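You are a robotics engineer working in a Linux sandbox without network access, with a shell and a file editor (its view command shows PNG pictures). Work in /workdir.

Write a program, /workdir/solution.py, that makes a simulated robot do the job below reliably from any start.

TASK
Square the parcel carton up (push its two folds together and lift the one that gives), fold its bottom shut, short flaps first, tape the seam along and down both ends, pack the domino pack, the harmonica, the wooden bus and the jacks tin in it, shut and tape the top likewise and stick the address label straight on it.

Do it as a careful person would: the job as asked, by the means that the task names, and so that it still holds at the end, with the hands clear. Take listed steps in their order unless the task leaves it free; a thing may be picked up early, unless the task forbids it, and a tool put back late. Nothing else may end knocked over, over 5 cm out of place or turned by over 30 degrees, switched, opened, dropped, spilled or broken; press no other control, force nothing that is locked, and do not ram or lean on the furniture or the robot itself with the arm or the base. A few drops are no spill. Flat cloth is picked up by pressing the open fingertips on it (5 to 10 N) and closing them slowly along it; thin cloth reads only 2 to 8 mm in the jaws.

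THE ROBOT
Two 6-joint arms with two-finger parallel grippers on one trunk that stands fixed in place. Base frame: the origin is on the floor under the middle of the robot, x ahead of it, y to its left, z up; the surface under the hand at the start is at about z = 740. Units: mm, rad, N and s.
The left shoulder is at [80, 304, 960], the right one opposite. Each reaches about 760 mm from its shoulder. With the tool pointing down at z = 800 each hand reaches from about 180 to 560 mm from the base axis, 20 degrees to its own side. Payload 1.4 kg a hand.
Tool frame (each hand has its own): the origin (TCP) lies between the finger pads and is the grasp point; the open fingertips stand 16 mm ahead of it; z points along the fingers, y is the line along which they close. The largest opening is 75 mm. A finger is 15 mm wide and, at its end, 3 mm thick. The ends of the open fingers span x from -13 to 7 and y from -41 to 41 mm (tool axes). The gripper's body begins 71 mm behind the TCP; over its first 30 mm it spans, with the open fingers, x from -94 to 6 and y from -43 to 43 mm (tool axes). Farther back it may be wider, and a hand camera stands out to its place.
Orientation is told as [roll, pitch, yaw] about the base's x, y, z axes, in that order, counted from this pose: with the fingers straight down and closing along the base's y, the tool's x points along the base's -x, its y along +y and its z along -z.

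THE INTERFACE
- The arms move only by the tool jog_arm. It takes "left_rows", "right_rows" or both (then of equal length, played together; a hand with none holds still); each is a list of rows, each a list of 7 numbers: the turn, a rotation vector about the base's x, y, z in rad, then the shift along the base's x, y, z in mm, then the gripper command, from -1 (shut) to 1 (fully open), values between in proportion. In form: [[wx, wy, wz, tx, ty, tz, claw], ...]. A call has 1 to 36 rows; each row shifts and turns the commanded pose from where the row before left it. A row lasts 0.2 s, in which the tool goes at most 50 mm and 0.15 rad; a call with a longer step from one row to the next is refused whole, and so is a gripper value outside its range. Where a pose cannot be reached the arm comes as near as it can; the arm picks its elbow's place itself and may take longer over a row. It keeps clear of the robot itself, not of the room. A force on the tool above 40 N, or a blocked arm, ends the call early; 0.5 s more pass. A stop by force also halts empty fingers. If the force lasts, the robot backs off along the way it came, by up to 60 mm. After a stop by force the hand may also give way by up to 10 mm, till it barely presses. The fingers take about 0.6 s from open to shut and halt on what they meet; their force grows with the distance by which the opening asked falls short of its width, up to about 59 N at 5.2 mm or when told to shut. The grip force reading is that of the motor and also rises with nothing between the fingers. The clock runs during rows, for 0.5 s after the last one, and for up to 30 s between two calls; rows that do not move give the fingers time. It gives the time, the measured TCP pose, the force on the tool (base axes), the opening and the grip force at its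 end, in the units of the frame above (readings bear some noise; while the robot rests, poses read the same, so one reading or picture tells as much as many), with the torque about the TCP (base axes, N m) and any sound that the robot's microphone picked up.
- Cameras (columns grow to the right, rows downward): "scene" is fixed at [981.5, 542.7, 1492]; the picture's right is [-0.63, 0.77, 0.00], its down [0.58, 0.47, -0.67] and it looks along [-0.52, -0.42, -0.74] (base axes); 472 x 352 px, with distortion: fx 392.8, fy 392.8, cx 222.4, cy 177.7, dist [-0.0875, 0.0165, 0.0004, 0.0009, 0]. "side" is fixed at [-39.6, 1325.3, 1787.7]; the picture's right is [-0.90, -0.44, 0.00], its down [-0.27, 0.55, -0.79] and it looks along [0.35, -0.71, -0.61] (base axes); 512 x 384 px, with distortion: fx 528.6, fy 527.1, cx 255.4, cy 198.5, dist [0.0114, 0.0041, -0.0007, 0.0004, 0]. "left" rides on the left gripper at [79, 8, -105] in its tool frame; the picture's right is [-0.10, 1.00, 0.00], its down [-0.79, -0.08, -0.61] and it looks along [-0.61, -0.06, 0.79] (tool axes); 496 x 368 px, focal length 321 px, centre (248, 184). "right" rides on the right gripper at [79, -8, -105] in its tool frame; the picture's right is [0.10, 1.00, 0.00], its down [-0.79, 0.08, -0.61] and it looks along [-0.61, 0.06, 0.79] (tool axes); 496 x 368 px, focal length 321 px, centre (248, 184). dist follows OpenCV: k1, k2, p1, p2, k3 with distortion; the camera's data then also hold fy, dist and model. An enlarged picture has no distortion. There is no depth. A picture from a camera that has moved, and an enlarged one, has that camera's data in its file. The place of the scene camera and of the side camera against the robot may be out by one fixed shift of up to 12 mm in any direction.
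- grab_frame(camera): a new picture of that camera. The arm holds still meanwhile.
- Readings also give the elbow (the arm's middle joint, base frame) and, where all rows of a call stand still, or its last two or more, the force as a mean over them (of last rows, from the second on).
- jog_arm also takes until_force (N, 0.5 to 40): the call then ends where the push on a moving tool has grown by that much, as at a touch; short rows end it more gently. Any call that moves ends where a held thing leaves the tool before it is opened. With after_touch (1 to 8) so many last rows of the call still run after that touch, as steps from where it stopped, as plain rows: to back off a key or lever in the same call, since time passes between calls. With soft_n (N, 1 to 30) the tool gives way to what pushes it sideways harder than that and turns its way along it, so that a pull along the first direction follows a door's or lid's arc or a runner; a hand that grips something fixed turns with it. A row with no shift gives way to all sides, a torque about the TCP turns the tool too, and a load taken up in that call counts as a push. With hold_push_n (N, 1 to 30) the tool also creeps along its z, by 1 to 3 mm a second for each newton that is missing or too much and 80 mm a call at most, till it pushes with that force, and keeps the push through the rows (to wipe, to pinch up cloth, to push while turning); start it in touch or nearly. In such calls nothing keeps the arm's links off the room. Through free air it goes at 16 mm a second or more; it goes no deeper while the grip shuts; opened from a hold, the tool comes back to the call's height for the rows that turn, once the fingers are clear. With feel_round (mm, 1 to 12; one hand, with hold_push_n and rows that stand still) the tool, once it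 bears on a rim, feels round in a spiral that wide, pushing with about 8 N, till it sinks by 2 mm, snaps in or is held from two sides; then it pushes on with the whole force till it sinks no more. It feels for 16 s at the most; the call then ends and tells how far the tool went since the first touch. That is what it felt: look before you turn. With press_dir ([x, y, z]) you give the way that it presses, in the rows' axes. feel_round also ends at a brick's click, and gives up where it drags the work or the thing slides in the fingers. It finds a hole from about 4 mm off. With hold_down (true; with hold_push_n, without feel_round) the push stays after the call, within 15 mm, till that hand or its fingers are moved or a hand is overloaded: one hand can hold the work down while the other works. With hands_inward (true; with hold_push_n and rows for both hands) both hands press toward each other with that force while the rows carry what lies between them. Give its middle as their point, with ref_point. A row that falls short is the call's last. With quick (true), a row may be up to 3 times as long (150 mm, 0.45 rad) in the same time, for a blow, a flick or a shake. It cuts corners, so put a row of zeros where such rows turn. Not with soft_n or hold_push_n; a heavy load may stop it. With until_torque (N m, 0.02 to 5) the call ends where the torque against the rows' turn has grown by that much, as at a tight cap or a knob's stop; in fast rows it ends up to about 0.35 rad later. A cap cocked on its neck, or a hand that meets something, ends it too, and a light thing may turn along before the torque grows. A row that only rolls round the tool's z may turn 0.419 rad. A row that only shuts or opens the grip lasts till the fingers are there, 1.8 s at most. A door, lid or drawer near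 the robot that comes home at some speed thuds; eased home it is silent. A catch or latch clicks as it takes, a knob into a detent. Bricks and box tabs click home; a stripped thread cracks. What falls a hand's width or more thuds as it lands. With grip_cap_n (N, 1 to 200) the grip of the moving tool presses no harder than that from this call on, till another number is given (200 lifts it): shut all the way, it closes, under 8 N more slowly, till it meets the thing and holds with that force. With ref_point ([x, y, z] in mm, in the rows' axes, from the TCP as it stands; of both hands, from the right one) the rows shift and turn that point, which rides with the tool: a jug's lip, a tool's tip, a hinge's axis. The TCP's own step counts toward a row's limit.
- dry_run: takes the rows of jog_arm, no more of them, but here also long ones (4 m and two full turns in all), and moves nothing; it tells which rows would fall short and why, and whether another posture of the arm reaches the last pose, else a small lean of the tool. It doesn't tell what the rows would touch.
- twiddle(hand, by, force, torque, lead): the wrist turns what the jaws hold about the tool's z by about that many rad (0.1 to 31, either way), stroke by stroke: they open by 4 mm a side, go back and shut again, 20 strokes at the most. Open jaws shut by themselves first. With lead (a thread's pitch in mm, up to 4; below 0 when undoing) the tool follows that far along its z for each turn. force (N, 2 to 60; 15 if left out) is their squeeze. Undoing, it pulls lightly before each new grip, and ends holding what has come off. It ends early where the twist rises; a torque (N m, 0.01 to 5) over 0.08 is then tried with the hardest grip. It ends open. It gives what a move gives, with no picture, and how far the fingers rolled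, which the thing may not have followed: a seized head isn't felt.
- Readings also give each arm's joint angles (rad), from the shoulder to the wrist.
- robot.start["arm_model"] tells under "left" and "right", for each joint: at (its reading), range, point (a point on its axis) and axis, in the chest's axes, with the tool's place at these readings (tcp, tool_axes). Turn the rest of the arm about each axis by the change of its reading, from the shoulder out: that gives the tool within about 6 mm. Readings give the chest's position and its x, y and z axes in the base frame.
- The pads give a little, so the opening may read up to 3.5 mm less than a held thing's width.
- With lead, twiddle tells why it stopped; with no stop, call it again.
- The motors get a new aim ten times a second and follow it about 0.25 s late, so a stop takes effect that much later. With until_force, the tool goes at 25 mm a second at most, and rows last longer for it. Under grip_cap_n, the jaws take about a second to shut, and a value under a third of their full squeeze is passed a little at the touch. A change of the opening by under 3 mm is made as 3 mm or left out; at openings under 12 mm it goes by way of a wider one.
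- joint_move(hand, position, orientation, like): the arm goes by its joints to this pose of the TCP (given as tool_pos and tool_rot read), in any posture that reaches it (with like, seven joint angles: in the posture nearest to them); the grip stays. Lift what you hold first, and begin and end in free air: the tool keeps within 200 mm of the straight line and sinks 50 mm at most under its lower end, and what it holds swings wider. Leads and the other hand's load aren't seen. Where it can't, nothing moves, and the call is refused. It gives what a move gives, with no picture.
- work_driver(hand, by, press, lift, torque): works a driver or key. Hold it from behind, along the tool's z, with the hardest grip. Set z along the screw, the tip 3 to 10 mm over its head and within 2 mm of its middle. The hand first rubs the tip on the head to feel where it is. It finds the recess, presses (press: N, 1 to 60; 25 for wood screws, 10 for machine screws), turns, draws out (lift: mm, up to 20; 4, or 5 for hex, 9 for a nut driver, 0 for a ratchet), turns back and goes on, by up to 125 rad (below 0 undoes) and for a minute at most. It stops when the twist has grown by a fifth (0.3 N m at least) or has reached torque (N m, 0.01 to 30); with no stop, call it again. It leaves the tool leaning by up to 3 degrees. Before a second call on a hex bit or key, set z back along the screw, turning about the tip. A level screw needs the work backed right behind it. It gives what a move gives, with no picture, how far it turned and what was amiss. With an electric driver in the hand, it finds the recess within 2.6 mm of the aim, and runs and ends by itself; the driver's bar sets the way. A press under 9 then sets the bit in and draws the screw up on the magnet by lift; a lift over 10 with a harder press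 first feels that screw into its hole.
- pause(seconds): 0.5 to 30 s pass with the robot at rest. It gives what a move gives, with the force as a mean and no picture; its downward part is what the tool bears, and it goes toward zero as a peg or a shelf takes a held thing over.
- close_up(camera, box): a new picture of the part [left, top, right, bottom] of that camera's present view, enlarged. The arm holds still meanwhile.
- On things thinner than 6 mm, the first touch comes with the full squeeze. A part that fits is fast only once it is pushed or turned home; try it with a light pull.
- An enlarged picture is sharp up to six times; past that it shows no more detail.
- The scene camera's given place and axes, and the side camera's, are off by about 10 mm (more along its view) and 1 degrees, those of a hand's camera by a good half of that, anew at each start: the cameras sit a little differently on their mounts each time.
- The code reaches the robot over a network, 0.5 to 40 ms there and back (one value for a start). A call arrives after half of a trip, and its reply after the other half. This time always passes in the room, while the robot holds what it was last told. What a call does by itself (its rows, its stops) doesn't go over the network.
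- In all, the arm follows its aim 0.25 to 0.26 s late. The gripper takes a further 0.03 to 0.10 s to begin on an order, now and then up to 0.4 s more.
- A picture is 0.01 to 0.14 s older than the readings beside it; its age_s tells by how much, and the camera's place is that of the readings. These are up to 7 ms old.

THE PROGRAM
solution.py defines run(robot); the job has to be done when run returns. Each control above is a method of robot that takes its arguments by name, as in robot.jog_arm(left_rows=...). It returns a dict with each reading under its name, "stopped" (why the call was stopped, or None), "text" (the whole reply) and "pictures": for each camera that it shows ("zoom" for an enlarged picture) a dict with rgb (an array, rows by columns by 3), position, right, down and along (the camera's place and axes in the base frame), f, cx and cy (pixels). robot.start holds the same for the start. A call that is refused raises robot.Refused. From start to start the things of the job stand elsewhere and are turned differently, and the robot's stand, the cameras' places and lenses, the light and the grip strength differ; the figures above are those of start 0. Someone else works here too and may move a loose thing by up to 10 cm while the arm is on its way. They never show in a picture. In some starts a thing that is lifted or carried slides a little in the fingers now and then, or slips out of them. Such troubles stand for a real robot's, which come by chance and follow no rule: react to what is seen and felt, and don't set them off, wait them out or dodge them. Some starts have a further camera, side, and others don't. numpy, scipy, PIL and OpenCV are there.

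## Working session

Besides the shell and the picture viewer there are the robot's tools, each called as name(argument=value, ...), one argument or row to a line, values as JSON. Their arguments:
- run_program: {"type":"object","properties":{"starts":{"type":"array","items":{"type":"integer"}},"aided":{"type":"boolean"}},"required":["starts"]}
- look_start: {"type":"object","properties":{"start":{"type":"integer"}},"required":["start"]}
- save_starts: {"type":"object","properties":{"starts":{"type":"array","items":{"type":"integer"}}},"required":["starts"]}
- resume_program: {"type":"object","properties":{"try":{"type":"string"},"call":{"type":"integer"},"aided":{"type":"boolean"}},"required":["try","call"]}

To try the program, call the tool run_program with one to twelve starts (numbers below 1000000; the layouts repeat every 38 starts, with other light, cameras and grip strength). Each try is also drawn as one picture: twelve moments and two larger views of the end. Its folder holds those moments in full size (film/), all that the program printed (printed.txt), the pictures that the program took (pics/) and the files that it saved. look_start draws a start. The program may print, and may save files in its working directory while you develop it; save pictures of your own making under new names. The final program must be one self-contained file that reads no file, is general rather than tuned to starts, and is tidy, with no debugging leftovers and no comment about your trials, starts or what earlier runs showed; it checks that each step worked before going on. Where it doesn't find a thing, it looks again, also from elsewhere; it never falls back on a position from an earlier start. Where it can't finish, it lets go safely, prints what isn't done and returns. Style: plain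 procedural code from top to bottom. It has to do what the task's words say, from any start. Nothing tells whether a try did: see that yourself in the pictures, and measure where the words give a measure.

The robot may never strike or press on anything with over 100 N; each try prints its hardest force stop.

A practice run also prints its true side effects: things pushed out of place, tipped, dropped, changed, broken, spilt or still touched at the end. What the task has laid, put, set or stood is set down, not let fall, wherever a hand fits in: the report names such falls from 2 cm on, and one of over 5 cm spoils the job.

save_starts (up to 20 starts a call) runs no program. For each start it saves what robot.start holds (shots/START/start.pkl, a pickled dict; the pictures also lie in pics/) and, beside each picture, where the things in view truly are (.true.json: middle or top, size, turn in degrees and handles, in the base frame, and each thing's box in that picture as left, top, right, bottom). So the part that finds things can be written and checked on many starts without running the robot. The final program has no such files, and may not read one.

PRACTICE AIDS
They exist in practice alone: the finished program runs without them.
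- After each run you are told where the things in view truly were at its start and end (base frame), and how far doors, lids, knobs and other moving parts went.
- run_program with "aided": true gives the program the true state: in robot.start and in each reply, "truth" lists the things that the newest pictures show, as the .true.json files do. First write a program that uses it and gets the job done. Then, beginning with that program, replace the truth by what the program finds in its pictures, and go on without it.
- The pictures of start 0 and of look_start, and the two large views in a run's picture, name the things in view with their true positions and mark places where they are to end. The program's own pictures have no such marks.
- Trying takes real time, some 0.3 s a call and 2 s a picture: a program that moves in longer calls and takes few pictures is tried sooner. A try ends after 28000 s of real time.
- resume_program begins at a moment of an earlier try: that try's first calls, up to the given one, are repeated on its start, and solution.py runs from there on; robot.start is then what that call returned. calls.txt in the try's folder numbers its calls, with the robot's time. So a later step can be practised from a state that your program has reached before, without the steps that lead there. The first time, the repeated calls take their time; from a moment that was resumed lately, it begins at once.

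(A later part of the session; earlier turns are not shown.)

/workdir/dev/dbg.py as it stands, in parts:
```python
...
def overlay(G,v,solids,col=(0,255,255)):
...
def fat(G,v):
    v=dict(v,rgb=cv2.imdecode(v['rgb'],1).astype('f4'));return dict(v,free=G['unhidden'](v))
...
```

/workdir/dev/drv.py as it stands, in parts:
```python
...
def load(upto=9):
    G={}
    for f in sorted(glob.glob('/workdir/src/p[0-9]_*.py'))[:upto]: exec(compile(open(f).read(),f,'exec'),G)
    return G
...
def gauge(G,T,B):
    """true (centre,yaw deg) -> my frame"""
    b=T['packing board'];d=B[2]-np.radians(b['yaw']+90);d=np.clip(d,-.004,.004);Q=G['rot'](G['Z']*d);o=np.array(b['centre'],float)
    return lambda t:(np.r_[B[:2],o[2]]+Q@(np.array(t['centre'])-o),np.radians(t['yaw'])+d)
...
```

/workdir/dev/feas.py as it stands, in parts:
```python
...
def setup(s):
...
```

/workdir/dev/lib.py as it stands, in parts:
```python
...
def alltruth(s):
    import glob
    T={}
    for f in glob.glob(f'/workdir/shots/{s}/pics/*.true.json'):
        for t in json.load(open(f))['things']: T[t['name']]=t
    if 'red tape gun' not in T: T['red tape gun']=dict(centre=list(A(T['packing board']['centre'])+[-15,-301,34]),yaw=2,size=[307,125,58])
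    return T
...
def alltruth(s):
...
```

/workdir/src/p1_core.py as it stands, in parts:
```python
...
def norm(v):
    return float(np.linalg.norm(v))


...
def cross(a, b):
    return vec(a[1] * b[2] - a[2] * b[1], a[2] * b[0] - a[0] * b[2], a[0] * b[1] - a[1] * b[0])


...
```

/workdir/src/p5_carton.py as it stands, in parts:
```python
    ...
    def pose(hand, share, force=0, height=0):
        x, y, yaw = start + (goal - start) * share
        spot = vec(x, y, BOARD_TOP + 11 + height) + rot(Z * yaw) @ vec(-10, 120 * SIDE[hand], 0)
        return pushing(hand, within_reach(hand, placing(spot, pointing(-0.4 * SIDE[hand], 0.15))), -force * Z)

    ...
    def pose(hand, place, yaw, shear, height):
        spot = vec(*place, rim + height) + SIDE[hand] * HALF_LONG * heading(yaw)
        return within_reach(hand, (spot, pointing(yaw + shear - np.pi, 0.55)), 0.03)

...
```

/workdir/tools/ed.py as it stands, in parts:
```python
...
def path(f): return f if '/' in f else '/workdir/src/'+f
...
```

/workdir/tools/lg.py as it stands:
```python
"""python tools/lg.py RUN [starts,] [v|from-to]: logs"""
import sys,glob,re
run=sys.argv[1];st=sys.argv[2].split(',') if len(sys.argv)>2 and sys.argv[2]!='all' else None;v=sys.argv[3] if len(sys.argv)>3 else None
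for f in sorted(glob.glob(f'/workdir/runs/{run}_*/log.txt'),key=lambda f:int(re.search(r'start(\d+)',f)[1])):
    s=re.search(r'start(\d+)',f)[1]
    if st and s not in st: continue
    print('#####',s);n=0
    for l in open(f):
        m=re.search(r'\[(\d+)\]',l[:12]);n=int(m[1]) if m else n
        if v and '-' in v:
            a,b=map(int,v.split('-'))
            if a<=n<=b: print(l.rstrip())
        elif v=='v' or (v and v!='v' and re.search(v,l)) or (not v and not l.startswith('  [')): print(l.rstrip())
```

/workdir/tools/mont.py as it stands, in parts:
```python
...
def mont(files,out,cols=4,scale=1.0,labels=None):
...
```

```bash
cd /workdir; python3 tools/lg.py 092 45 139-176 | cut -c1-170; ls runs/092_start45/z_* | tr '\n' ' '
```

```text
##### 45
[139] held gun q0.96 [-10.2   0.6   0.3] [ 0.2 -5.7  1.1] err centre [ 11.7 -12.4  -2. ] handle [ 9.7 -2.5 -2. ] tilt -4.4
  [140] r r [ 488.   36. 1061.] F[-5. -1. -6.] w21.8
[141] held gun q0.96 [-0.6  1.7 -0.3] [-1.6 -0.2  0.3] err centre [ 12.3 -13.   -3. ] handle [ 9.1 -3.  -2.9] tilt -4.4
  [142] r r [ 485.   36. 1060.] F[-4. -0. -6.] w21.8
  [143] r r [ 482.   35. 1061.] F[-1.  1. -4.] w21.8
  [144] r r [ 471.   33. 1061.] F[10.  3. -1.] w21.8
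[144] roller q0.00 along -124.4 side -3.4 up -43.7 psi 0.38 roll -0.02 yaw 0.02
  [145] r r [ 458.   29. 1098.] F[ 4.  1. -4.] w21.8
[145] roller q0.00 along -124.2 side -1.6 up -2.3 psi 0.45 roll -0.00 yaw -0.00
  [146] r r [ 376.    6. 1093.] F[3. 0. 4.] w21.8
[146] roller q0.00 along -71.3 side -4.7 up 4.7 psi 0.62 roll -0.01 yaw -0.02
  [147] l l [336. -37. 944.] F[ 1. -1.  0.] w75.0
  [148] l l [400.  44. 922.] F[-6.  5.  3.] w0.0
  [149] l l [395.  47. 912.] F[-2.  3. 20.] w0.0
  [150] r r [ 244.  -31. 1089.] F[-0. -0.  4.] w21.8
[150] roller q0.00 along 56.8 side -3.7 up 5.9 psi 0.68 roll 0.00 yaw -0.01
  [151] r r [ 203.  -42. 1082.] F[ 2. -0.  4.] w21.8
[151] roller q0.00 along 85.6 side -7.8 up 6.8 psi 0.76 roll -0.01 yaw -0.03
  [152] r r [ 182.  -48. 1074.] F[ 1. -1.  3.] w21.8
[152] roller q0.00 along 100.2 side -7.2 up 4.8 psi 0.81 roll -0.00 yaw -0.03
  [153] r r [ 172.  -51. 1071.] F[ 2. -1.  2.] w21.8
[153] roller q0.00 along 103.2 side -8.8 up 7.7 psi 0.86 roll -0.01 yaw -0.04
  [154] r r [ 152.  -57. 1061.] F[ 0.  1. -4.] w21.8
[154] roller q0.00 along 137.0 side -5.7 up -12.2 psi 0.77 roll -0.00 yaw -0.03
  [155] r r [ 140.  -60. 1059.] F[ 1.  0. -5.] w21.8
[155] roller q0.00 along 144.4 side -8.4 up -11.8 psi 0.80 roll -0.00 yaw -0.04
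  [156] r r [ 154.  -61. 1017.] F[ 1.  0. -2.] w21.8
[156] roller q0.00 along 118.9 side 4.9 up -42.1 psi 0.89 roll 0.02 yaw 0.00
  [157] r r [ 192.  -47. 1044.] F[-5. -2. -5.] w21.8
[157] roller q0.00 along 119.6 side 0.1 up -43.0 psi 0.63 roll 0.01 yaw -0.00
  [158] r r [ 207.  -43. 1052.] F[-4. -0. -6.] w21.8
[158] roller q0.00 along 121.7 side -0.7 up -43.0 psi 0.53 roll 0.00 yaw -0.01
  [159] r r [ 224.  -38. 1059.] F[-6. -2. -5.] w21.8
[159] roller q0.00 along 123.7 side -1.6 up -42.5 psi 0.42 roll -0.00 yaw -0.00
  [160] r r [ 142.  -61. 1116.] F[ 0.  0. -5.] w21.8
[160] roller q0.00 along 150.5 side -5.0 up 40.5 psi 0.75 roll -0.00 yaw -0.02
  [161] l l [396.  45. 960.] F[ 0. -0. -1.] w0.0
  [162] l l [ 335.  390. 1043.] F[-1. -0. -1.] w0.0
  [163] r r [ 427. -180.  886.] F[ 1.  1. -2.] w21.8
  [164] r r [ 423. -219.  808.] F[ 0.  1. -2.] w21.8
  [165] r r [ 444. -219.  770.] F[-0. -0. -2.] w21.8
  [166] r r [ 444. -219.  770.] F[ 2.  1. -3.] w21.8
  [167] r r [ 455. -216.  762.] F[-4. -2. 10.] w21.8
  [168] r r [ 453. -218.  758.] F[1. 0. 1.] w54.9
  [169] r r [ 453. -219.  838.] F[ 1. -0. -2.] w54.9
  [170] lr l [ 337.  186. 1131.] F[ 0. -2.  1.] w75.0 r [ 364. -154. 1119.] F[-0. -0. -1.] w74.8
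  [171] lr l [ 322.  149. 1150.] F[-1.  1. -2.] w75.0 r [ 335. -161. 1155.] F[-0. -0. -1.] w74.8
[173] carton q-0.03 on flaps [ -98.  -135.8] 59.7 sh 90.0 fl [90. 90. 90. 90.] | err [-766.2  -77.4    0.2] 7.1 wz -1.00 TRUE sh 87.4 fl [-99, 94, -99, 53]
  [174] lr l [ 290.  133. 1143.] F[ 1. -0.  1.] w75.0 r [ 287. -150. 1142.] F[-0.  2.  1.] w74.8
[176] carton q0.91 on flaps [674.3 -51.9] 53.4 sh 90.0 fl [90. 90. 47. 54.] | err [6.1 6.4 0.2] 0.8 wz -1.00 TRUE sh 87.4 fl [-99, 94, -99, 53]
[176] seam q-0.68 [-68. -61. -28.   0.]
!! [176] Could not tape the bottom: the seam is not taped from end to end tape:115 require:24
runs/092_start45/z_scene_144.png runs/092_start45/z_scene_145.png runs/092_start45/z_scene_146.png runs/092_start45/z_scene_150.png runs/092_start45/z_scene_151.png runs/092_start45/z_scene_152.png runs/092_start45/z_scene_153.png runs/092_start45/z_scene_154.png runs/092_start45/z_scene_155.png runs/092_start45/z_scene_156.png runs/092_start45/z_scene_157.png runs/092_start45/z_scene_158.png runs/092_start45/z_scene_159.png runs/092_start45/z_scene_160.png runs/092_start45/z_side_144.png runs/092_start45/z_side_145.png runs/092_start45/z_side_146.png runs/092_start45/z_side_150.png runs/092_start45/z_side_151.png runs/092_start45/z_side_152.png runs/092_start45/z_side_153.png runs/092_start45/z_side_154.png runs/092_start45/z_side_155.png runs/092_start45/z_side_156.png runs/092_start45/z_side_157.png runs/092_start45/z_side_158.png runs/092_start45/z_side_159.png runs/092_start45/z_side_160.png 
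```

```bash
cd /workdir; cat > tools/zs.py <<'E'
"""python tools/zs.py RUN_startS cam cols width calls..."""
import sys;sys.path.insert(0,'/workdir/tools');import cv2;from mont import mont
d,cam,cols,w=sys.argv[1:5];ims=[cv2.imread(f'/workdir/runs/{d}/z_{cam}_{int(n):03d}.png') for n in sys.argv[5:]]
mont([cv2.resize(i,(int(w),int(w)*3//4),interpolation=cv2.INTER_AREA) for i in ims],'/workdir/v/a.png',int(cols),1,sys.argv[5:])
E
python3 tools/zs.py 092_start45 side 3 332 146 150 152 154 156 160
```

```text
(no output)
```

View /workdir/v/a.png

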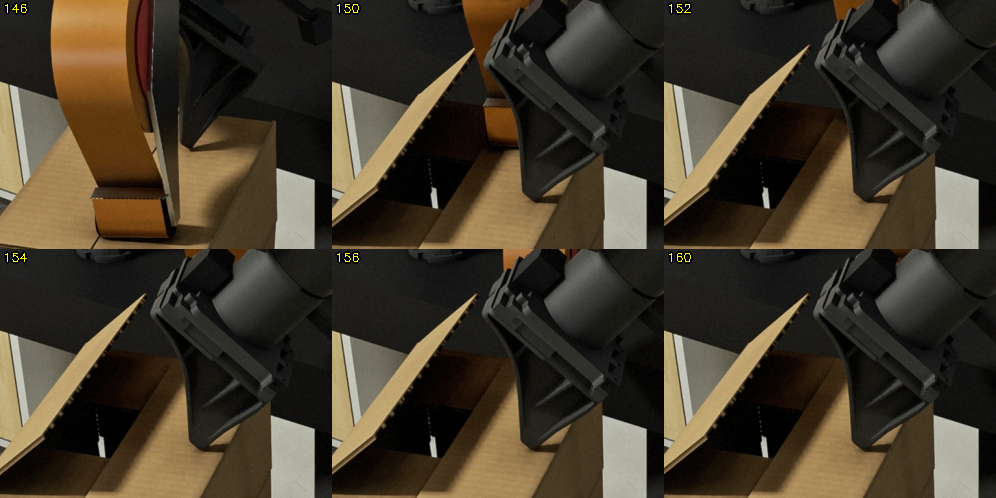

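```bash
cd /workdir; cat > /tmp/s.py <<'E'
import sys;sys.path.insert(0,'/workdir/dev');sys.path.insert(0,'/workdir/tools')
from dbg import *;from mont import mont
G=load();ims=[]
for f in ('092_start45/rep/139_held_gun','092_start45/rep/141_held_gun','091_start46/rep/153_held_gun','091_start46/rep/155_held_gun'):
    R=pickle.load(open('/workdir/runs/'+f+'.pkl','rb'));S=G['state'];S.update(R['state']);v=fat(G,R['views'][0]);p,Q=v['tool']
    im=overlay(G,v,[S['solids']['carton'][:]]);ims.append(im)
mont(ims,'/workdir/v/a.png',2,1,['45 above','45 wall','46 above','46 wall'])
E
python3 /tmp/s.py; grep -h 'held gun' runs/09[01]_*/log.txt | awk 'NR%2==0' | sed 's/.*err centre/c/' | tr '\n' ';' | cut -c1-1500
```

```text
c [4.1 0.1 1.1] handle [ 6.1 -0.5  2. ] tilt 0.8;c [ 0.6  1.9 -0.6] handle [3.9 1.4 0.9] tilt 1.3;c [ 5.6  6.7 -4.5] handle [ 7.   4.7 -3.6] tilt 1.6;c [ 8.9 -3.9 -1. ] handle [ 6.2 -0.7 -2. ] tilt -1.2;c [ 5.   2.1 -4.1] handle [ 5.7  1.5 -4.2] tilt 1.2;c [ 5.2  2.9 -5.1] handle [ 6.   1.8 -4.7] tilt -0.1;c [ 11.4 -10.1  -2.5] handle [ 9.1 -2.3 -2.4] tilt -3.8;c [ 12.3 -12.3  -3.8] handle [ 9.1 -1.6 -2.8] tilt -5.5;c [ 11.1 -11.3  -4. ] handle [ 8.7 -2.  -3.6] tilt -4.5;c [ 3.2  3.2 -5.9] handle [ 5.7  2.4 -3.7] tilt 0.0;c [6.6 5.1 0.5] handle [ 8.3 10.9  3.1] tilt -1.9;c [ 9.3  4.9 -0.7] handle [12.7 11.3  2.2] tilt -3.4;c [ 1.5 -4.  -3.6] handle [ 4.2 -0.7 -2. ] tilt -0.8;c [ 2.7 -0.7 -3. ] handle [ 4.9 -0.1 -1.3] tilt 0.7;
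```

View /workdir/v/a.png

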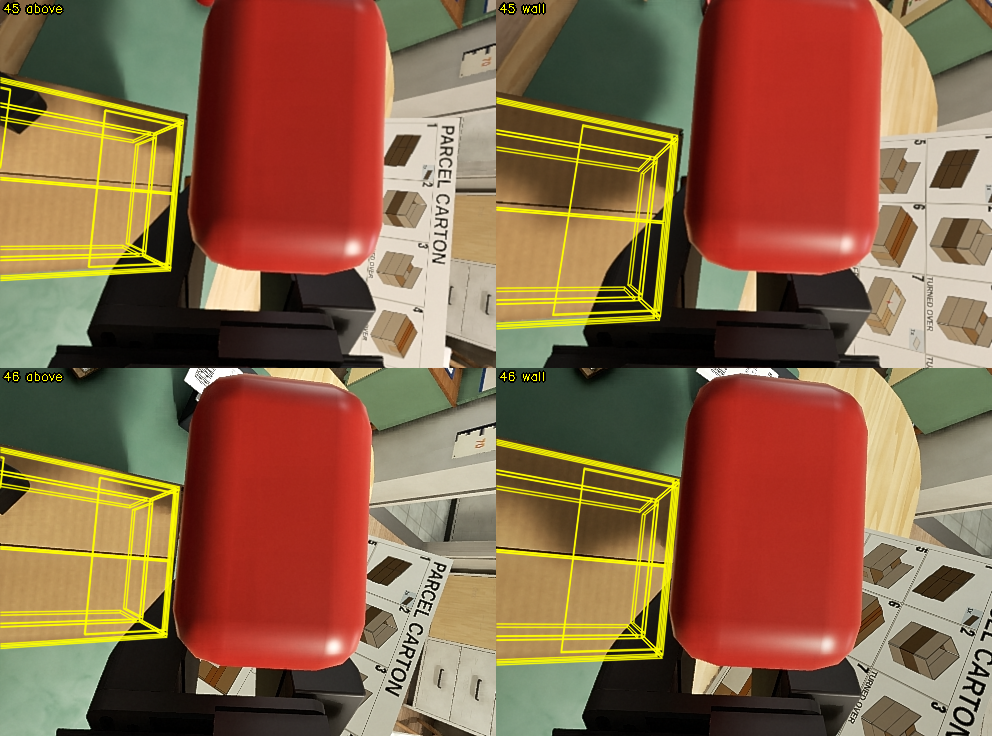

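```bash
cd /workdir; cat > dev/t_held.py <<'E'
"""true pose of the held gun in the hand vs nominal and vs fit"""
import sys;sys.path.insert(0,'/workdir/dev')
from dbg import *
G=load();S=G['state'];vec=G['vec'];rot=G['rot'];deg=np.degrees;np.set_printoptions(precision=1,suppress=True,linewidth=170)
def true_gun(R,Rg):
    """true centre and axes in my frame; roll about the handle is taken from the estimate"""
    g=gauge(G,R['all'],S['board']);P=lambda c:g(dict(centre=c,yaw=0))[0];t=R['T']['red tape gun'];c,h=P(t['centre']),P(t['handles'][0])
    a=Rg@vec(-93.5,-17.3,0);b=h-c;w=np.cross(a/np.linalg.norm(a),b/np.linalg.norm(b));return c,rot(w)@Rg,P
if __name__=='__main__':
  for f in [f for g in sys.argv[1:] for f in sorted(glob.glob(f'/workdir/runs/{g}_*/rep/*_held_gun.pkl'))][::2]:
    R=pickle.load(open(f,'rb'));S.update(R['state']);v=R['views'][0];(p,Q),(m,t)=v['tool'],S['in hand']
    c,Rt,P=true_gun(R,Q@t);m0,t0=G['gun_grasp'](*S['gun'])[1]
    roller=c+Rt@G['ROLLER'];Rg=Q@t
    print(f[14:34],'roller err in gun axes: fit',(p+Q@(m+t@G['ROLLER'])-roller)@Rg,'nominal',(p+Q@(m0+t0@G['ROLLER'])-roller)@Rg,'true grasp',(p-c)@Rt-G['GUN_GRASP'],'turn',deg(G['rotvec']((Q@t0).T@Rt)))
E
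python3 dev/t_held.py 088 089 090 091 092
```

```text
088_start21/rep/137_ roller err in gun axes: fit [6.1 4.4 3. ] nominal [ -9.3   4.9 -55.8] true grasp [-0.8  4.4 -0. ] turn [ -0.2 -17.   -0.2]
088_start30/rep/128_ roller err in gun axes: fit [ 2.1  1.6 -4.5] nominal [ -7.4   4.4 -55.3] true grasp [ 0.1  6.2 -0.1] turn [  0.1 -16.9   0.5]
088_start33/rep/127_ roller err in gun axes: fit [ 3.2 -1.1 -6.7] nominal [ -7.6  -0.3 -55.1] true grasp [-0.1  2.6  0.5] turn [  0.2 -17.    0.8]
089_start12/rep/140_ roller err in gun axes: fit [ 2.2 -0.4  2.7] nominal [-10.2   3.4 -50.1] true grasp [-2.5  5.5  0.3] turn [ -0.5 -15.3   0.5]
089_start34/rep/145_ roller err in gun axes: fit [ 7.8  3.4 -3. ] nominal [ -3.8   4.  -53.5] true grasp [3.2 4.5 2.6] turn [  0.5 -17.2   0.1]
089_start34/rep/367_ roller err in gun axes: fit [ 6.  1. -1.] nominal [ -4.4   3.9 -50.5] true grasp [2.8 4.1 5.1] turn [  0.5 -17.   -0. ]
090_start0/rep/149_h roller err in gun axes: fit [-0.5  1.1 -0.3] nominal [-4.4  5.3  3.1] true grasp [-4.2  5.5  2.2] turn [1.5 0.  0.1]
090_start0/rep/360_h roller err in gun axes: fit [-0.6 -3.8 -4. ] nominal [-6.   3.8  1. ] true grasp [-5.8  4.3  0.5] turn [ 1.6 -0.1  0.1]
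090_start12/rep/143_ roller err in gun axes: fit [ 6.5  3.8 -7.8] nominal [-1.6  3.  -1.8] true grasp [-1.1  5.1 -3.3] turn [0.1 0.4 0.6]
090_start34/rep/144_ roller err in gun axes: fit [ 5.1  9.6 11.3] nominal [2.2 4.7 4.6] true grasp [2.  4.7 2.4] turn [0.7 0.6 0. ]
090_start8/rep/147_h roller err in gun axes: fit [ 5.7  3.  -1.8] nominal [-1.1  4.   2. ] true grasp [-1.2  2.8  0.9] turn [ 0.7  0.2 -0.3]
090_start8/rep/350_h roller err in gun axes: fit [ 6.7  2.6 -2.8] nominal [3.  4.2 7.2] true grasp [3.2 3.4 1.2] turn [-0.4  1.9 -0.2]
091_start45/rep/141_ roller err in gun axes: fit [ 6.3  6.9 23.6] nominal [-3.2  6.   4.1] true grasp [-3.7  4.9  3.8] turn [ 0.7 -0.1 -0.3]
091_start45/rep/193_ roller err in gun axes: fit [ 7.8  6.1 30.4] nominal [-3.8  4.8  5. ] true grasp [-4.3  4.8  3. ] turn [0.7 0.4 0. ]
091_start45/rep/245_ roller err in gun axes: fit [ 7.1  4.7 26.9] nominal [-3.3  5.   3.7] true grasp [-3.6  4.8  3.3] turn [ 1.3 -0.2 -0. ]
091_start46/rep/155_ roller err in gun axes: fit [ 5.5 -3.  -4.2] nominal [1.5 2.8 1.9] true grasp [1.8 3.4 1.5] turn [0.4 0.  0.2]
091_start52/rep/163_ roller err in gun axes: fit [0.9 1.  3.8] nominal [ 2.4  8.  22.8] true grasp [ 1.6  8.  21.4] turn [2.1 0.1 0.2]
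091_start52/rep/197_ roller err in gun axes: fit [2.2 1.7 4.1] nominal [ 0.6  7.5 21.6] true grasp [-0.4  7.7 20.5] turn [-0.1  0.4  0.2]
091_start72/rep/185_ roller err in gun axes: fit [ 2.4 -4.6  8.5] nominal [0.8 2.3 5.1] true grasp [1.3 4.4 0.4] turn [1.3 1.2 0.7]
091_start72/rep/230_ roller err in gun axes: fit [ 2.2 -3.   1.3] nominal [1.8 2.5 5.1] true grasp [2.3 4.7 2.8] turn [0.9 0.5 0.7]
092_start45/rep/141_ roller err in gun axes: fit [ 7.4  7.8 29.7] nominal [-1.4  5.   4.5] true grasp [-2.   4.1  2.9] turn [ 0.9  0.3 -0.2]
```

```bash
cd /workdir; cat > dev/t_held2.py <<'E'
from t_held import *
X,Y,Z=np.eye(3)
def handle(m,R,butt=153,hy=11.5,hz=16):
    return [(m+R@vec(-butt+21.5+43*k,-17.5,0),R,vec(21.5,hy,hz)) for k in range(3)]
for f in [f for g in sys.argv[1:] for f in sorted(glob.glob(f'/workdir/runs/{g}_*/rep/*_held_gun.pkl'))][::2]:
    R=pickle.load(open(f,'rb'));S.update(R['state']);v=fat(G,R['views'][0]);(p,Q),(m,t)=v['tool'],S['in hand']
    c,Rt,P=true_gun(R,Q@t);m0,t0=G['gun_grasp'](*S['gun'])[1];roller=c+Rt@G['ROLLER'];Rg=Q@t0;o=[]
    sg=G['signal'](v,['red','orange'],['board','wood','white','card'])
    for shape in(lambda m,R:G['gun_solid'](m,R,False),handle):
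        fd,q=G['fit_shape']([v],[sg],lambda f:shape(p+Q@m0+Rg@f,Rg),np.zeros(3),vec(4,1,6))
        o+=[fd,'q%.2f err'%q,(p+Q@m0+Rg@(fd+G['ROLLER'])-roller)@Rg,'|']
    print(f[14:30],*o)
E
cd dev; OMP_NUM_THREADS=1 timeout 500 python3 t_held2.py 090 091 092
```

```text
090_start0/rep/1 [5.2 1.6 0.4] q0.92 err [2.  7.9 7.6] | [5.2 1.6 0.4] q0.92 err [2.  7.9 7.6] |
090_start0/rep/3 [ 7.   1.4 -0. ] q0.93 err [2.4 8.2 6.6] | [ 7.   1.4 -0. ] q0.93 err [2.4 8.2 6.6] |
090_start12/rep/ [7.9 0.5 3.5] q0.95 err [7.6 5.8 3.8] | [7.9 0.5 3.5] q0.95 err [7.6 5.8 3.8] |
090_start34/rep/ [ 1.9 -1.   0.5] q0.95 err [4.2 4.  7.9] | [ 1.9 -1.   1.2] q0.94 err [4.2 4.  8.6] |
090_start8/rep/1 [ 7.6  1.7 -0.9] q0.94 err [6.9 5.7 0.8] | [7.4 1.6 0.4] q0.93 err [6.8 5.6 2.2] |
090_start8/rep/3 [3.7 1.6 3.2] q0.92 err [ 6.6  3.1 14. ] | [3.7 1.5 3.3] q0.92 err [ 6.6  3.  14. ] |
091_start45/rep/ [ 8.4  2.3 -1.6] q0.95 err [6.8 8.5 1.9] | [ 8.4  2.3 -1.5] q0.95 err [6.8 8.5 1.9] |
091_start45/rep/ [ 9.5  1.7 -2.2] q0.95 err [6.7 7.4 3.2] | [ 9.5  1.7 -2.2] q0.95 err [6.7 7.4 3.1] |
091_start45/rep/ [ 9.4  0.9 -1.9] q0.95 err [7.  4.9 3.1] | [ 9.4  0.9 -1.9] q0.95 err [7.  4.9 3.1] |
091_start46/rep/ [ 5.   2.3 -1.3] q0.94 err [6.6 5.3 3.1] | [ 5.   2.3 -1.3] q0.94 err [6.6 5.3 3.1] |
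091_start52/rep/ [ 11.7   2.9 -27.8] q0.89 err [13.1  9.3 -3.4] | [ 20.8   3.9 -30.5] q0.90 err [22.3 10.3 -6.1] |
091_start52/rep/ [ 14.4   3.7 -25.9] q0.91 err [14.1  9.4 -8.7] | [32.2  1.6  4.3] q0.65 err [31.9  7.3 21.5] |
091_start72/rep/ [ 2.8 -0.3  0.2] q0.92 err [3.2 2.  2.1] | [ 2.8 -0.3  0.2] q0.92 err [3.2 2.  2.1] |
091_start72/rep/ [ 0.9 -0.3 -0.8] q0.93 err [4.1 2.8 5.2] | [ 0.9 -0.3 -0.8] q0.93 err [4.1 2.8 5.2] |
092_start45/rep/ [ 7.3  2.1 -1.1] q0.95 err [7.  8.8 2.1] | [ 7.3  2.1 -1. ] q0.95 err [7.  8.8 2.1] |
```

```bash
cd /workdir; python3 tools/lg.py 091 72 150-178 | cut -c1-175;  python3 tools/lg.py 091 52 153-166 | cut -c1-175
```

```text
##### 72
  [150] r r [ 462. -395.  813.] F[1. 0. 0.] w55.0
[151] gun q0.70 at [ 498.3 -377. ] 1.9 err [ 1.8 -1.1] -0.1 tilt 0
  [152] r r [ 462. -395.  765.] F[-1.  0.  1.] w55.0
  [153] r r [ 463. -395.  765.] F[-1.  0.  2.] w21.9
  [154] r r [ 453. -394.  833.] F[-1.  2. -2.] w22.8
  [155] r r [ 460. -395.  841.] F[-0. -0.  0.] w0.0 stopped in row 1 (right hand): the held thing left the tool; the commanded pose is now the measured one
!! [155] Could not tape the bottom: stopped in row 1 (right hand): the held thing left the tool; the commanded pose is now the measured one tape:112 tape_seam:145 travel:473 t
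  [156] l l [ 361. -138.  931.] F[ 0. -2.  5.] w75.0
  [157] l l [ 324. -114. 1015.] F[-1.  2. -2.] w75.0
  [158] r r [ 460. -395.  841.] F[-0. -0. -0.] w29.9
  [159] r r [ 431. -397.  938.] F[ 1.  0. -2.] w29.9
  [160] l l [ 372.  351. 1043.] F[ 2. -0.  0.] w75.0
  [161] l l [ 344.  383. 1047.] F[ 2. -0.  1.] w75.0
  [162] r r [ 337. -388. 1046.] F[-1.  0. -2.] w29.9
  [163] lr l [ 342.   66. 1138.] F[1. 0. 0.] w75.0 r [ 276. -216. 1139.] F[1. 1. 2.] w75.0
  [164] lr l [ 334.   54. 1143.] F[-0. -1.  2.] w75.0 r [ 273. -212. 1141.] F[1. 1. 0.] w75.0
[166] carton q0.91 on flaps [ 401.5 -108. ] 1.7 sh 87.5 fl [89. 92. 50. 51.] | err [3.8 0.4 0.1] -0.4 wz -1.00 TRUE sh 87.8 fl [93, 92, 53, 53]
  [167] r r [ 334. -383. 1048.] F[-1.  0. -1.] w75.0
  [168] r r [ 335. -390. 1046.] F[ 1. -0.  1.] w75.0
  [169] l l [ 334. -110. 1009.] F[-0.  2. -0.] w75.0
  [170] l l [ 338. -123.  934.] F[-1.  1.  7.] w75.0
  [171] l l [ 333. -117.  917.] F[ 1. -2. 21.] w74.8
  [172] r r [ 411. -371.  932.] F[ 0. -0.  1.] w75.0
[173] gun q0.86 at [ 473.7 -388.2] 6.3 err [ 1.1 -0.3] -0.7 tilt 0
  [174] r r [ 439. -410.  825.] F[ 1. -0. -1.] w55.0
  [175] r r [ 439. -410.  825.] F[ 2. -0. -2.] w55.0
  [176] r r [ 439. -410.  812.] F[-1. -0.  2.] w55.0
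[177] gun q0.73 at [ 470.1 -390.7] 5.5 err [-2.5 -2.9] -1.5 tilt 0
  [178] r r [ 439. -409.  764.] F[-0.  0.  1.] w55.0
##### 52
  [153] r r [ 285. -268.  824.] F[ 0.  0. -1.] w55.0
  [154] r r [ 287. -271.  808.] F[-0. -1.  2.] w55.0
[155] gun q0.70 at [ 325.  -250.8] 1.8 err [1.4 1.7] 0.7 tilt 0
  [156] r r [ 286. -271.  782.] F[-0.  1.  1.] w55.0  right hand out of reach, approached as far as the arm can: row 2 (row 2: the arm would meet the robot's body; short by 7.
  [157] r r [ 286. -271.  782.] F[-1. -0.  1.] w21.8
  [158] r r [ 277. -273.  842.] F[ 0. -1. -5.] w21.8
  [159] r r [ 419. -269. 1261.] F[ 0.  0. -3.] w21.8
  [160] r r [ 473.  -46. 1117.] F[-3.  0. -5.] w21.8
[161] held gun q0.87 [ 8.1  1.  22.3] [-2.2 -1.9  2.8] err centre [6.3 1.3 1.5] handle [8.4 5.5 3.6] tilt -0.7
  [162] r r [ 513.  -59. 1056.] F[ 1. -0. -4.] w21.8
[163] held gun q0.91 [0.6 1.3 3.6] [ 0.5 -1.1  0.3] err centre [6.6 5.1 0.5] handle [ 8.3 10.9  3.1] tilt -1.9
  [164] r r [ 510.  -63. 1053.] F[ 5. -0. -4.] w21.8
  [165] r r [ 513.  -64. 1059.] F[-4.  1. -4.] w21.8
!! [165] Could not tape the bottom: the right hand cannot reach [ 492.  -81. 1063.] tape:112 tape_seam:151 roll:136 move:377 require:24
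  [166] l l [349. -96. 915.] F[-2. -1. 20.] w74.9
```

```bash
cd /workdir; cat dev/feas.py | head -70 | cut -c1-220; python3 tools/lg.py 091 52,72 'meet the robot|out of reach' | cut -c1-60,100-210
```

```text
"""offline: run the steps with a perfect robot on the true layouts; report reach and clearance"""
import sys;sys.path.insert(0,'/workdir/dev')
from drv import *;import lib,traceback,os
def setup(s):
    G=load();S=G['state'];T=lib.alltruth(s);H=G['HANDS'];vec=G['vec']
    r0=pickle.load(open(f'/workdir/shots/{s}/start.pkl','rb'));r0={k:v for k,v in r0.items() if k!='pictures'}
    class Rb: start=r0;Refused=KeyError
    G['begin'](Rb);E,B,F=pickle.load(open('/workdir/dev/cache_0.pkl','rb'))
    for h in H:
        k=pickle.load(open(f'/workdir/shots/0/start.pkl','rb'))['pictures'][h];r=pickle.load(open(f'/workdir/shots/0/start.pkl','rb'))
        p,R=vec(*r[h+'_tool_pos']),lib.Rrpy(r[h+'_tool_rot']);S['mount'][h]=R.T@(k['position']-p),R.T@G['axes'](k['right'],k['down'],k['along'])
    b=T['packing board'];c=T['parcel carton'];yaw=np.radians(c['yaw']+90);cc=vec(*c['centre'])-G['rot'](G['Z']*yaw)@G['Y']*75
    B=vec(*b['centre'][:2],np.radians(b['yaw']+90));xy=lambda n,d=0:vec(*T[n]['centre'][:2],np.radians(T[n]['yaw']+d))
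    lab=xy('address label',90) if 'address label' in T else vec(B[0]+68,B[1]+310,0)
    S['board']=B;G['furnish'](vec(*cc[:2],yaw),xy('red tape gun'),lab)
    S['items']={}
    for n in G['ITEMS']:
        G['note_item'](n,xy(n) if n in T else vec(*(B[:2]+{'domino pack':(-130,420),'wooden bus':(20,-430),'jacks tin':(-30,300),'harmonica':(-130,270)}[n]),.3))
    W={};S['reading']=dict(r0,text='',stopped=None)
    def note(k,v,what):
        if v<W.get(k,(1e9,))[0]: W[k]=(v,what)
    def command(name,**kw):
        r=S['reading']
        if name!='jog_arm': return r
        P={h:G['read_pose'](h) for h in H};n=len(next(v for k,v in kw.items() if 'rows' in k))
        for i in range(n):
            for h in H:
                if h+'_rows' in kw:
                    w=np.array(kw[h+'_rows'][i]);P[h]=P[h][0]+w[3:6],G['rot'](w[:3])@P[h][1];S['opening'][h]=o=(w[6]+1)*37.5
                    assert np.linalg.norm(w[:3])<=.15 and np.linalg.norm(w[3:6])<=50
                    r[h+'_grip_width']=o if o>0 else S.get('width',3)
            if i%2==0 or i==n-1:
                Q={h:G['joints_for'](h,*P[h]) for h in H};Bl={h:G['arm_balls'](h,Q[h][0],G['tool_balls'](h)) for h in H}
                note('gap',G['balls_gap'](*Bl.values()),'')
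                for h in H:
                    if h+'_rows' not in kw: continue
                    note('ik',Q[h][1]*100,h[0]+str(int(np.minimum(Q[h][0]-G['JOINT_LOW'],G['JOINT_HIGH']-Q[h][0]).argmin())))
                    note('trunk',G['own_room'](h,Q[h][0],Bl[h]),h[0])
                    for k,sol in S['solids'].items():
                        if k not in('carton','table',S.get('touch'),S.get('touch')=='label' and 'feeder'): note('room',(G['distances'](Bl[h][4:,:3],G['stack'](sol))-Bl[h][4:,3]).min(),h[0]+':'+k[:5]+':'+[f.name for f in 
        S['heard']+='rip'
        for h in H: r[h+'_tool_pos']=P[h][0];r[h+'_tool_rot']=lib.rpy_of(P[h][1])
        W['rows']=(W.get('rows',(0,))[0]+n,'');return r
    def see_carton(*a,**k):
        m=G['carton_frame'](*S['carton'])[0];G['look']({h:m+G['Z']*25 for h in H},450,1.2);return S['carton'][1]
    def see_flat():
        G['look']({h:vec(*G['flat_place']()[:2],749)+G['Y']*60*G['SIDE'][h] for h in H},360,1.0,1.2);return G['flat_place']()
    def find_gun():
        G['look']({'right':vec(*S['gun'][:2],749)},330,0,1.3);S['width']=22;S['touch']='gun';return S['gun']
    def see_item(n,v,near=None): S['width']=G['ITEMS'][n][0][1];S['touch']=n;return S['items'][n].copy(),1
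    def see_label(v): S['touch']='label';return S['label'],1
    G.update(see_item=see_item,see_label=see_label,measure_held=lambda n:0,gun_still_there=lambda:1,seam_taped=lambda:1,print=lambda *a:0,signal=lambda *a:0,fit_shape=lambda v,s,sh,g,sp:(g,1))
    bw=G['best_way']
    def best_way(n,f):
        w=bw(n,f);note('grasp',G['room_at_item'](n,G['item_grasp'](n,f,*w),G['obstacles']([n])),n[:4]);return w
    G['best_way']=best_way
    sa=G['set_aside']
    def set_aside(n): a=S['items'][n];w=S['way'];sa(n);W['aside %s %s %s>%s'%(n[:4],np.round(w,1),(a-S['board'])[:2].round(),((S['items'][n]-S['board'])*[1,1,10]).round())]=(-1,'')
    G['set_aside']=set_aside
    fr=G['find_route'];jl=G['joint_line']
    def find_route(*a):
        n=[0]
        def j(*b): n[0]+=1;return jl(*b)
        G['joint_line']=j;r=fr(*a);note('tries',-n[0]//3,'');return r
    G.update(find_route=find_route,command=command,report=lambda *a:0,snapshot=lambda h:None,see_carton=see_carton,see_flat=see_flat,find_gun=find_gun,measure_gun_in_hand=lambda:0)
    return G,S,W,T
def go(s,patch=None,last=99):
    G,S,W,T=setup(s);o=f"{s} {S['board'][:2].round()}";t=time.time()
    if patch: patch(G)
    for name,step in G['STEPS'][1:last]:
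##### 52
  [156] r r [ 286. -271.  782.] F[-0.  1.  1.] w55.0  right  the arm can: row 2 (row 2: the arm would meet the robot's body; short by 7.0 mm and 0.0 rad)
  [190] r r [ 294. -271.  781.] F[-1.  1.  1.] w54.7  right  the arm can: row 2 (row 2: the arm would meet the robot's body; short by 5.0 mm and 0.0 rad)
  [235] r r [ 303. -273.  791.] F[-0. -1.  2.] w54.7  right  the arm can: row 2 (row 2: the arm would meet the robot's body; short by 16.0 mm and 0.0 rad)
!! [235] Could not tape the bottom: a pose is out of reach t380 play:364 require:24
##### 72
  [45] lr l [528.  39. 759.] F[-2.  2. 14.] w0.0 r [ 494. -2nd out of reach, approached as far as the arm can: row 3 (row 3: the arm can't take that pose from this posture
  [47] l l [521.  48. 762.] F[1. 0. 6.] w29.9  left hand out can: row 1 (row 1: the arm can't take that pose from this posture; short by 0.0 mm and 0.07 rad)
  [48] l l [521.  48. 762.] F[2. 0. 7.] w29.9  left hand out can: row 1 (row 1: the arm can't take that pose from this posture; short by 18.0 mm and 0.017 rad
```

```bash
cd /workdir; cat > dev/t_reach.py <<'E'
from feas import *
G,S,W,T=setup(0);vec=G['vec'];np.set_printoptions(precision=2,suppress=True,linewidth=170)
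def own(pose,o=55):
    q=G['motor_joints']('right',pose)[0];return G['own_room']('right',q,G['arm_balls']('right',q,G['hand_balls']('right',o)))
def grasp(x,y,yaw,tilt):
    Q=G['rot'](G['Z']*yaw);P=G['pointing'](0,tilt)
    return (vec(x,y,778)+Q@G['GUN_GRASP'],Q@P),(P.T@-G['GUN_GRASP'],P.T)
for n in(157,191):
    pass
print('own at 52 stop',[round(own(G['raised'](grasp(325,-250.8,.03,.35)[0],h))) for h in(0,10,17,25)])
for x in(325,345,365,385,405): print(x,[round(own(grasp(x,-250,0,t)[0])) for t in np.arange(0,.81,.1)])
L=[]
for s in range(38):
    T=lib.alltruth(s);L.append((round(T['red tape gun']['centre'][0]),round(T['red tape gun']['centre'][1]),s))
print(sorted(L))
for s in(14,34,7):
    G,S,W,T=setup(s);G['expect_carton']('on flaps',shear=np.pi/2)
    for st in('on flaps','on bottom'):
        G['expect_carton'](st);o=[]
        for t in(.2,.35,.5,.65,.8):
            ih=grasp(0,0,0,t)[1];p=G['taping_place'](ih);o.append('%s %.0f/%.0f'%(p,G['room_to_tape'](p,ih),G['room_to_tape'](p,ih,12)))
        print(s,S['board'][:2].round(),st,*o)
E
cd dev; OMP_NUM_THREADS=1 timeout 500 python3 t_reach.py
```

```text
own at 52 stop [-17, -8, -2, 6]
325 [34, 20, 5, -10, -23, -30, -36, -35, -20]
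345 [50, 35, 20, 7, -3, -10, -16, -20, -20]
365 [67, 53, 39, 26, 17, 10, 4, 0, -3]
385 [85, 71, 58, 46, 37, 30, 24, 20, 17]
405 [104, 90, 77, 66, 57, 50, 44, 40, 37]
[(336, -256, 14), (382, -309, 37), (384, -374, 29), (388, -381, 35), (389, -221, 31), (390, -371, 18), (390, -262, 20), (393, -221, 12), (395, -223, 1), (396, -217, 21), (403, -374, 36), (405, -371, 2), (437, -314, 25), (440, -421, 23), (440, -382, 11), (440, -371, 24), (440, -321, 26), (440, -271, 4), (440, -271, 30), (441, -412, 19), (442, -204, 32), (443, -369, 8), (445, -311, 22), (452, -217, 10), (473, -264, 5), (481, -408, 27), (484, -385, 9), (489, -371, 16), (490, -321, 28), (490, -271, 13), (491, -307, 3), (493, -222, 15), (494, -334, 17), (494, -207, 7), (496, -273, 6), (500, -372, 34), (505, -228, 0), (526, -278, 33)]
14 [351.  45.] on flaps [430.   -65.     0.15] 15/6 [420.  -65.    0.2] 24/12 [420.  -80.    0.2] 30/19 [420.  -80.    0.2] 30/24 [400.  -50.    0.3] 34/23
14 [351.  45.] on bottom [450.   -50.     0.15] 5/-1 [430.   -65.     0.25] 18/-1 [440.   -80.     0.25] 21/4 [440.  -80.    0.3] 24/7 [420.  -50.    0.4] 20/9
34 [516. -71.] on flaps [430.   -70.     0.15] 16/6 [430.   -85.     0.15] 24/12 [ 430.   -100.      0.15] 30/19 [400.   -70.     0.25] 32/25 [420.  -85.    0.2] 34/24
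34 [516. -71.] on bottom [460.  -70.    0.1] 4/-2 [440.  -85.    0.2] 16/-2 [ 450.  -100.     0.2] 21/4 [ 450.   -100.      0.25] 24/7 [430.   -70.     0.35] 20/10
7 [507.  94.] on flaps [410.   -16.     0.25] 14/5 [410.   -31.     0.25] 19/11 [410.   -31.     0.25] 21/16 [400.  -31.    0.3] 28/21 [400.  -31.    0.3] 31/15
7 [507.  94.] on bottom [430.    -1.     0.25] 8/3 [450.   -1.    0.2] 7/3 [460.    -1.     0.15] 5/1 [410.  -31.    0.4] 17/4 [420.  -31.    0.4] 15/6
```

```bash
cd /workdir; cat > /tmp/s.py <<'E'
import sys;sys.path.insert(0,'/workdir/dev')
from dbg import *
G=load();S=G['state'];np.set_printoptions(precision=2,suppress=True,linewidth=170)
for n,h in((152,23),(186,21),(231,32)):
    R=pickle.load(open('/workdir/runs/091_start52/rep/%d_gun.pkl'%n,'rb'));S.update(R['state']);g=R['found'];pose,ih=G['gun_grasp'](*g)
    q=G['motor_joints']('right',G['raised'](pose,h))[0];b=G['arm_balls']('right',q,G['hand_balls']('right',55));p,Q=G['arm_at']('right',q)[:2]
    hull=np.column_stack([p+G['HAND_HULL'][:,:3]@Q.T,G['HAND_HULL'][:,3]]);hb=G['hand_balls']('right',55);hb=np.column_stack([p+hb[:,:3]@Q.T,hb[:,3]])
    d=G['distances'](hb[:,:3],G['TRUNK'])-hb[:,3]
    print(g,'tilt %.2f'%np.arccos(-pose[1][2,2]),'own %.0f'%G['own_room']('right',q,b),'hull',G['distances'](hull[:,:3],G['TRUNK'])-hull[:,3],'raw balls %.0f'%d.min(),hb[d.argmin()],'read tilt %.2f'%np.arccos(-Q[2,2]),p)
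print(S['errors']['right'])
E
python3 /tmp/s.py; grep -h "meet the robot" runs/09*/log.txt runs/08[5-9]*/log.txt | wc -l
```

```text
[ 327.9  -252.3     0.02] tilt 0.35 own 5 hull [ 53.99 106.23] raw balls -1 [ 152.29 -271.82  876.82   23.  ] read tilt 0.38 [ 279.22 -271.49  795.71]
[ 336.54 -250.21    0.06] tilt 0.35 own 7 hull [ 63.05 115.72] raw balls -0 [ 161.78 -276.87  874.94   23.  ] read tilt 0.38 [ 288.54 -271.42  793.73]
[ 341.65 -251.44    0.11] tilt 0.45 own 6 hull [ 63.22 121.89] raw balls -2 [ 160.83 -287.46  873.59   23.  ] read tilt 0.47 [ 294.54 -275.11  805.34]
[ 0.   -0.    0.    0.01 -0.02 -0.08  8.47  0.72  3.93  0.97 -6.14 -0.75  0.    0.01 -0.  ]
10
```

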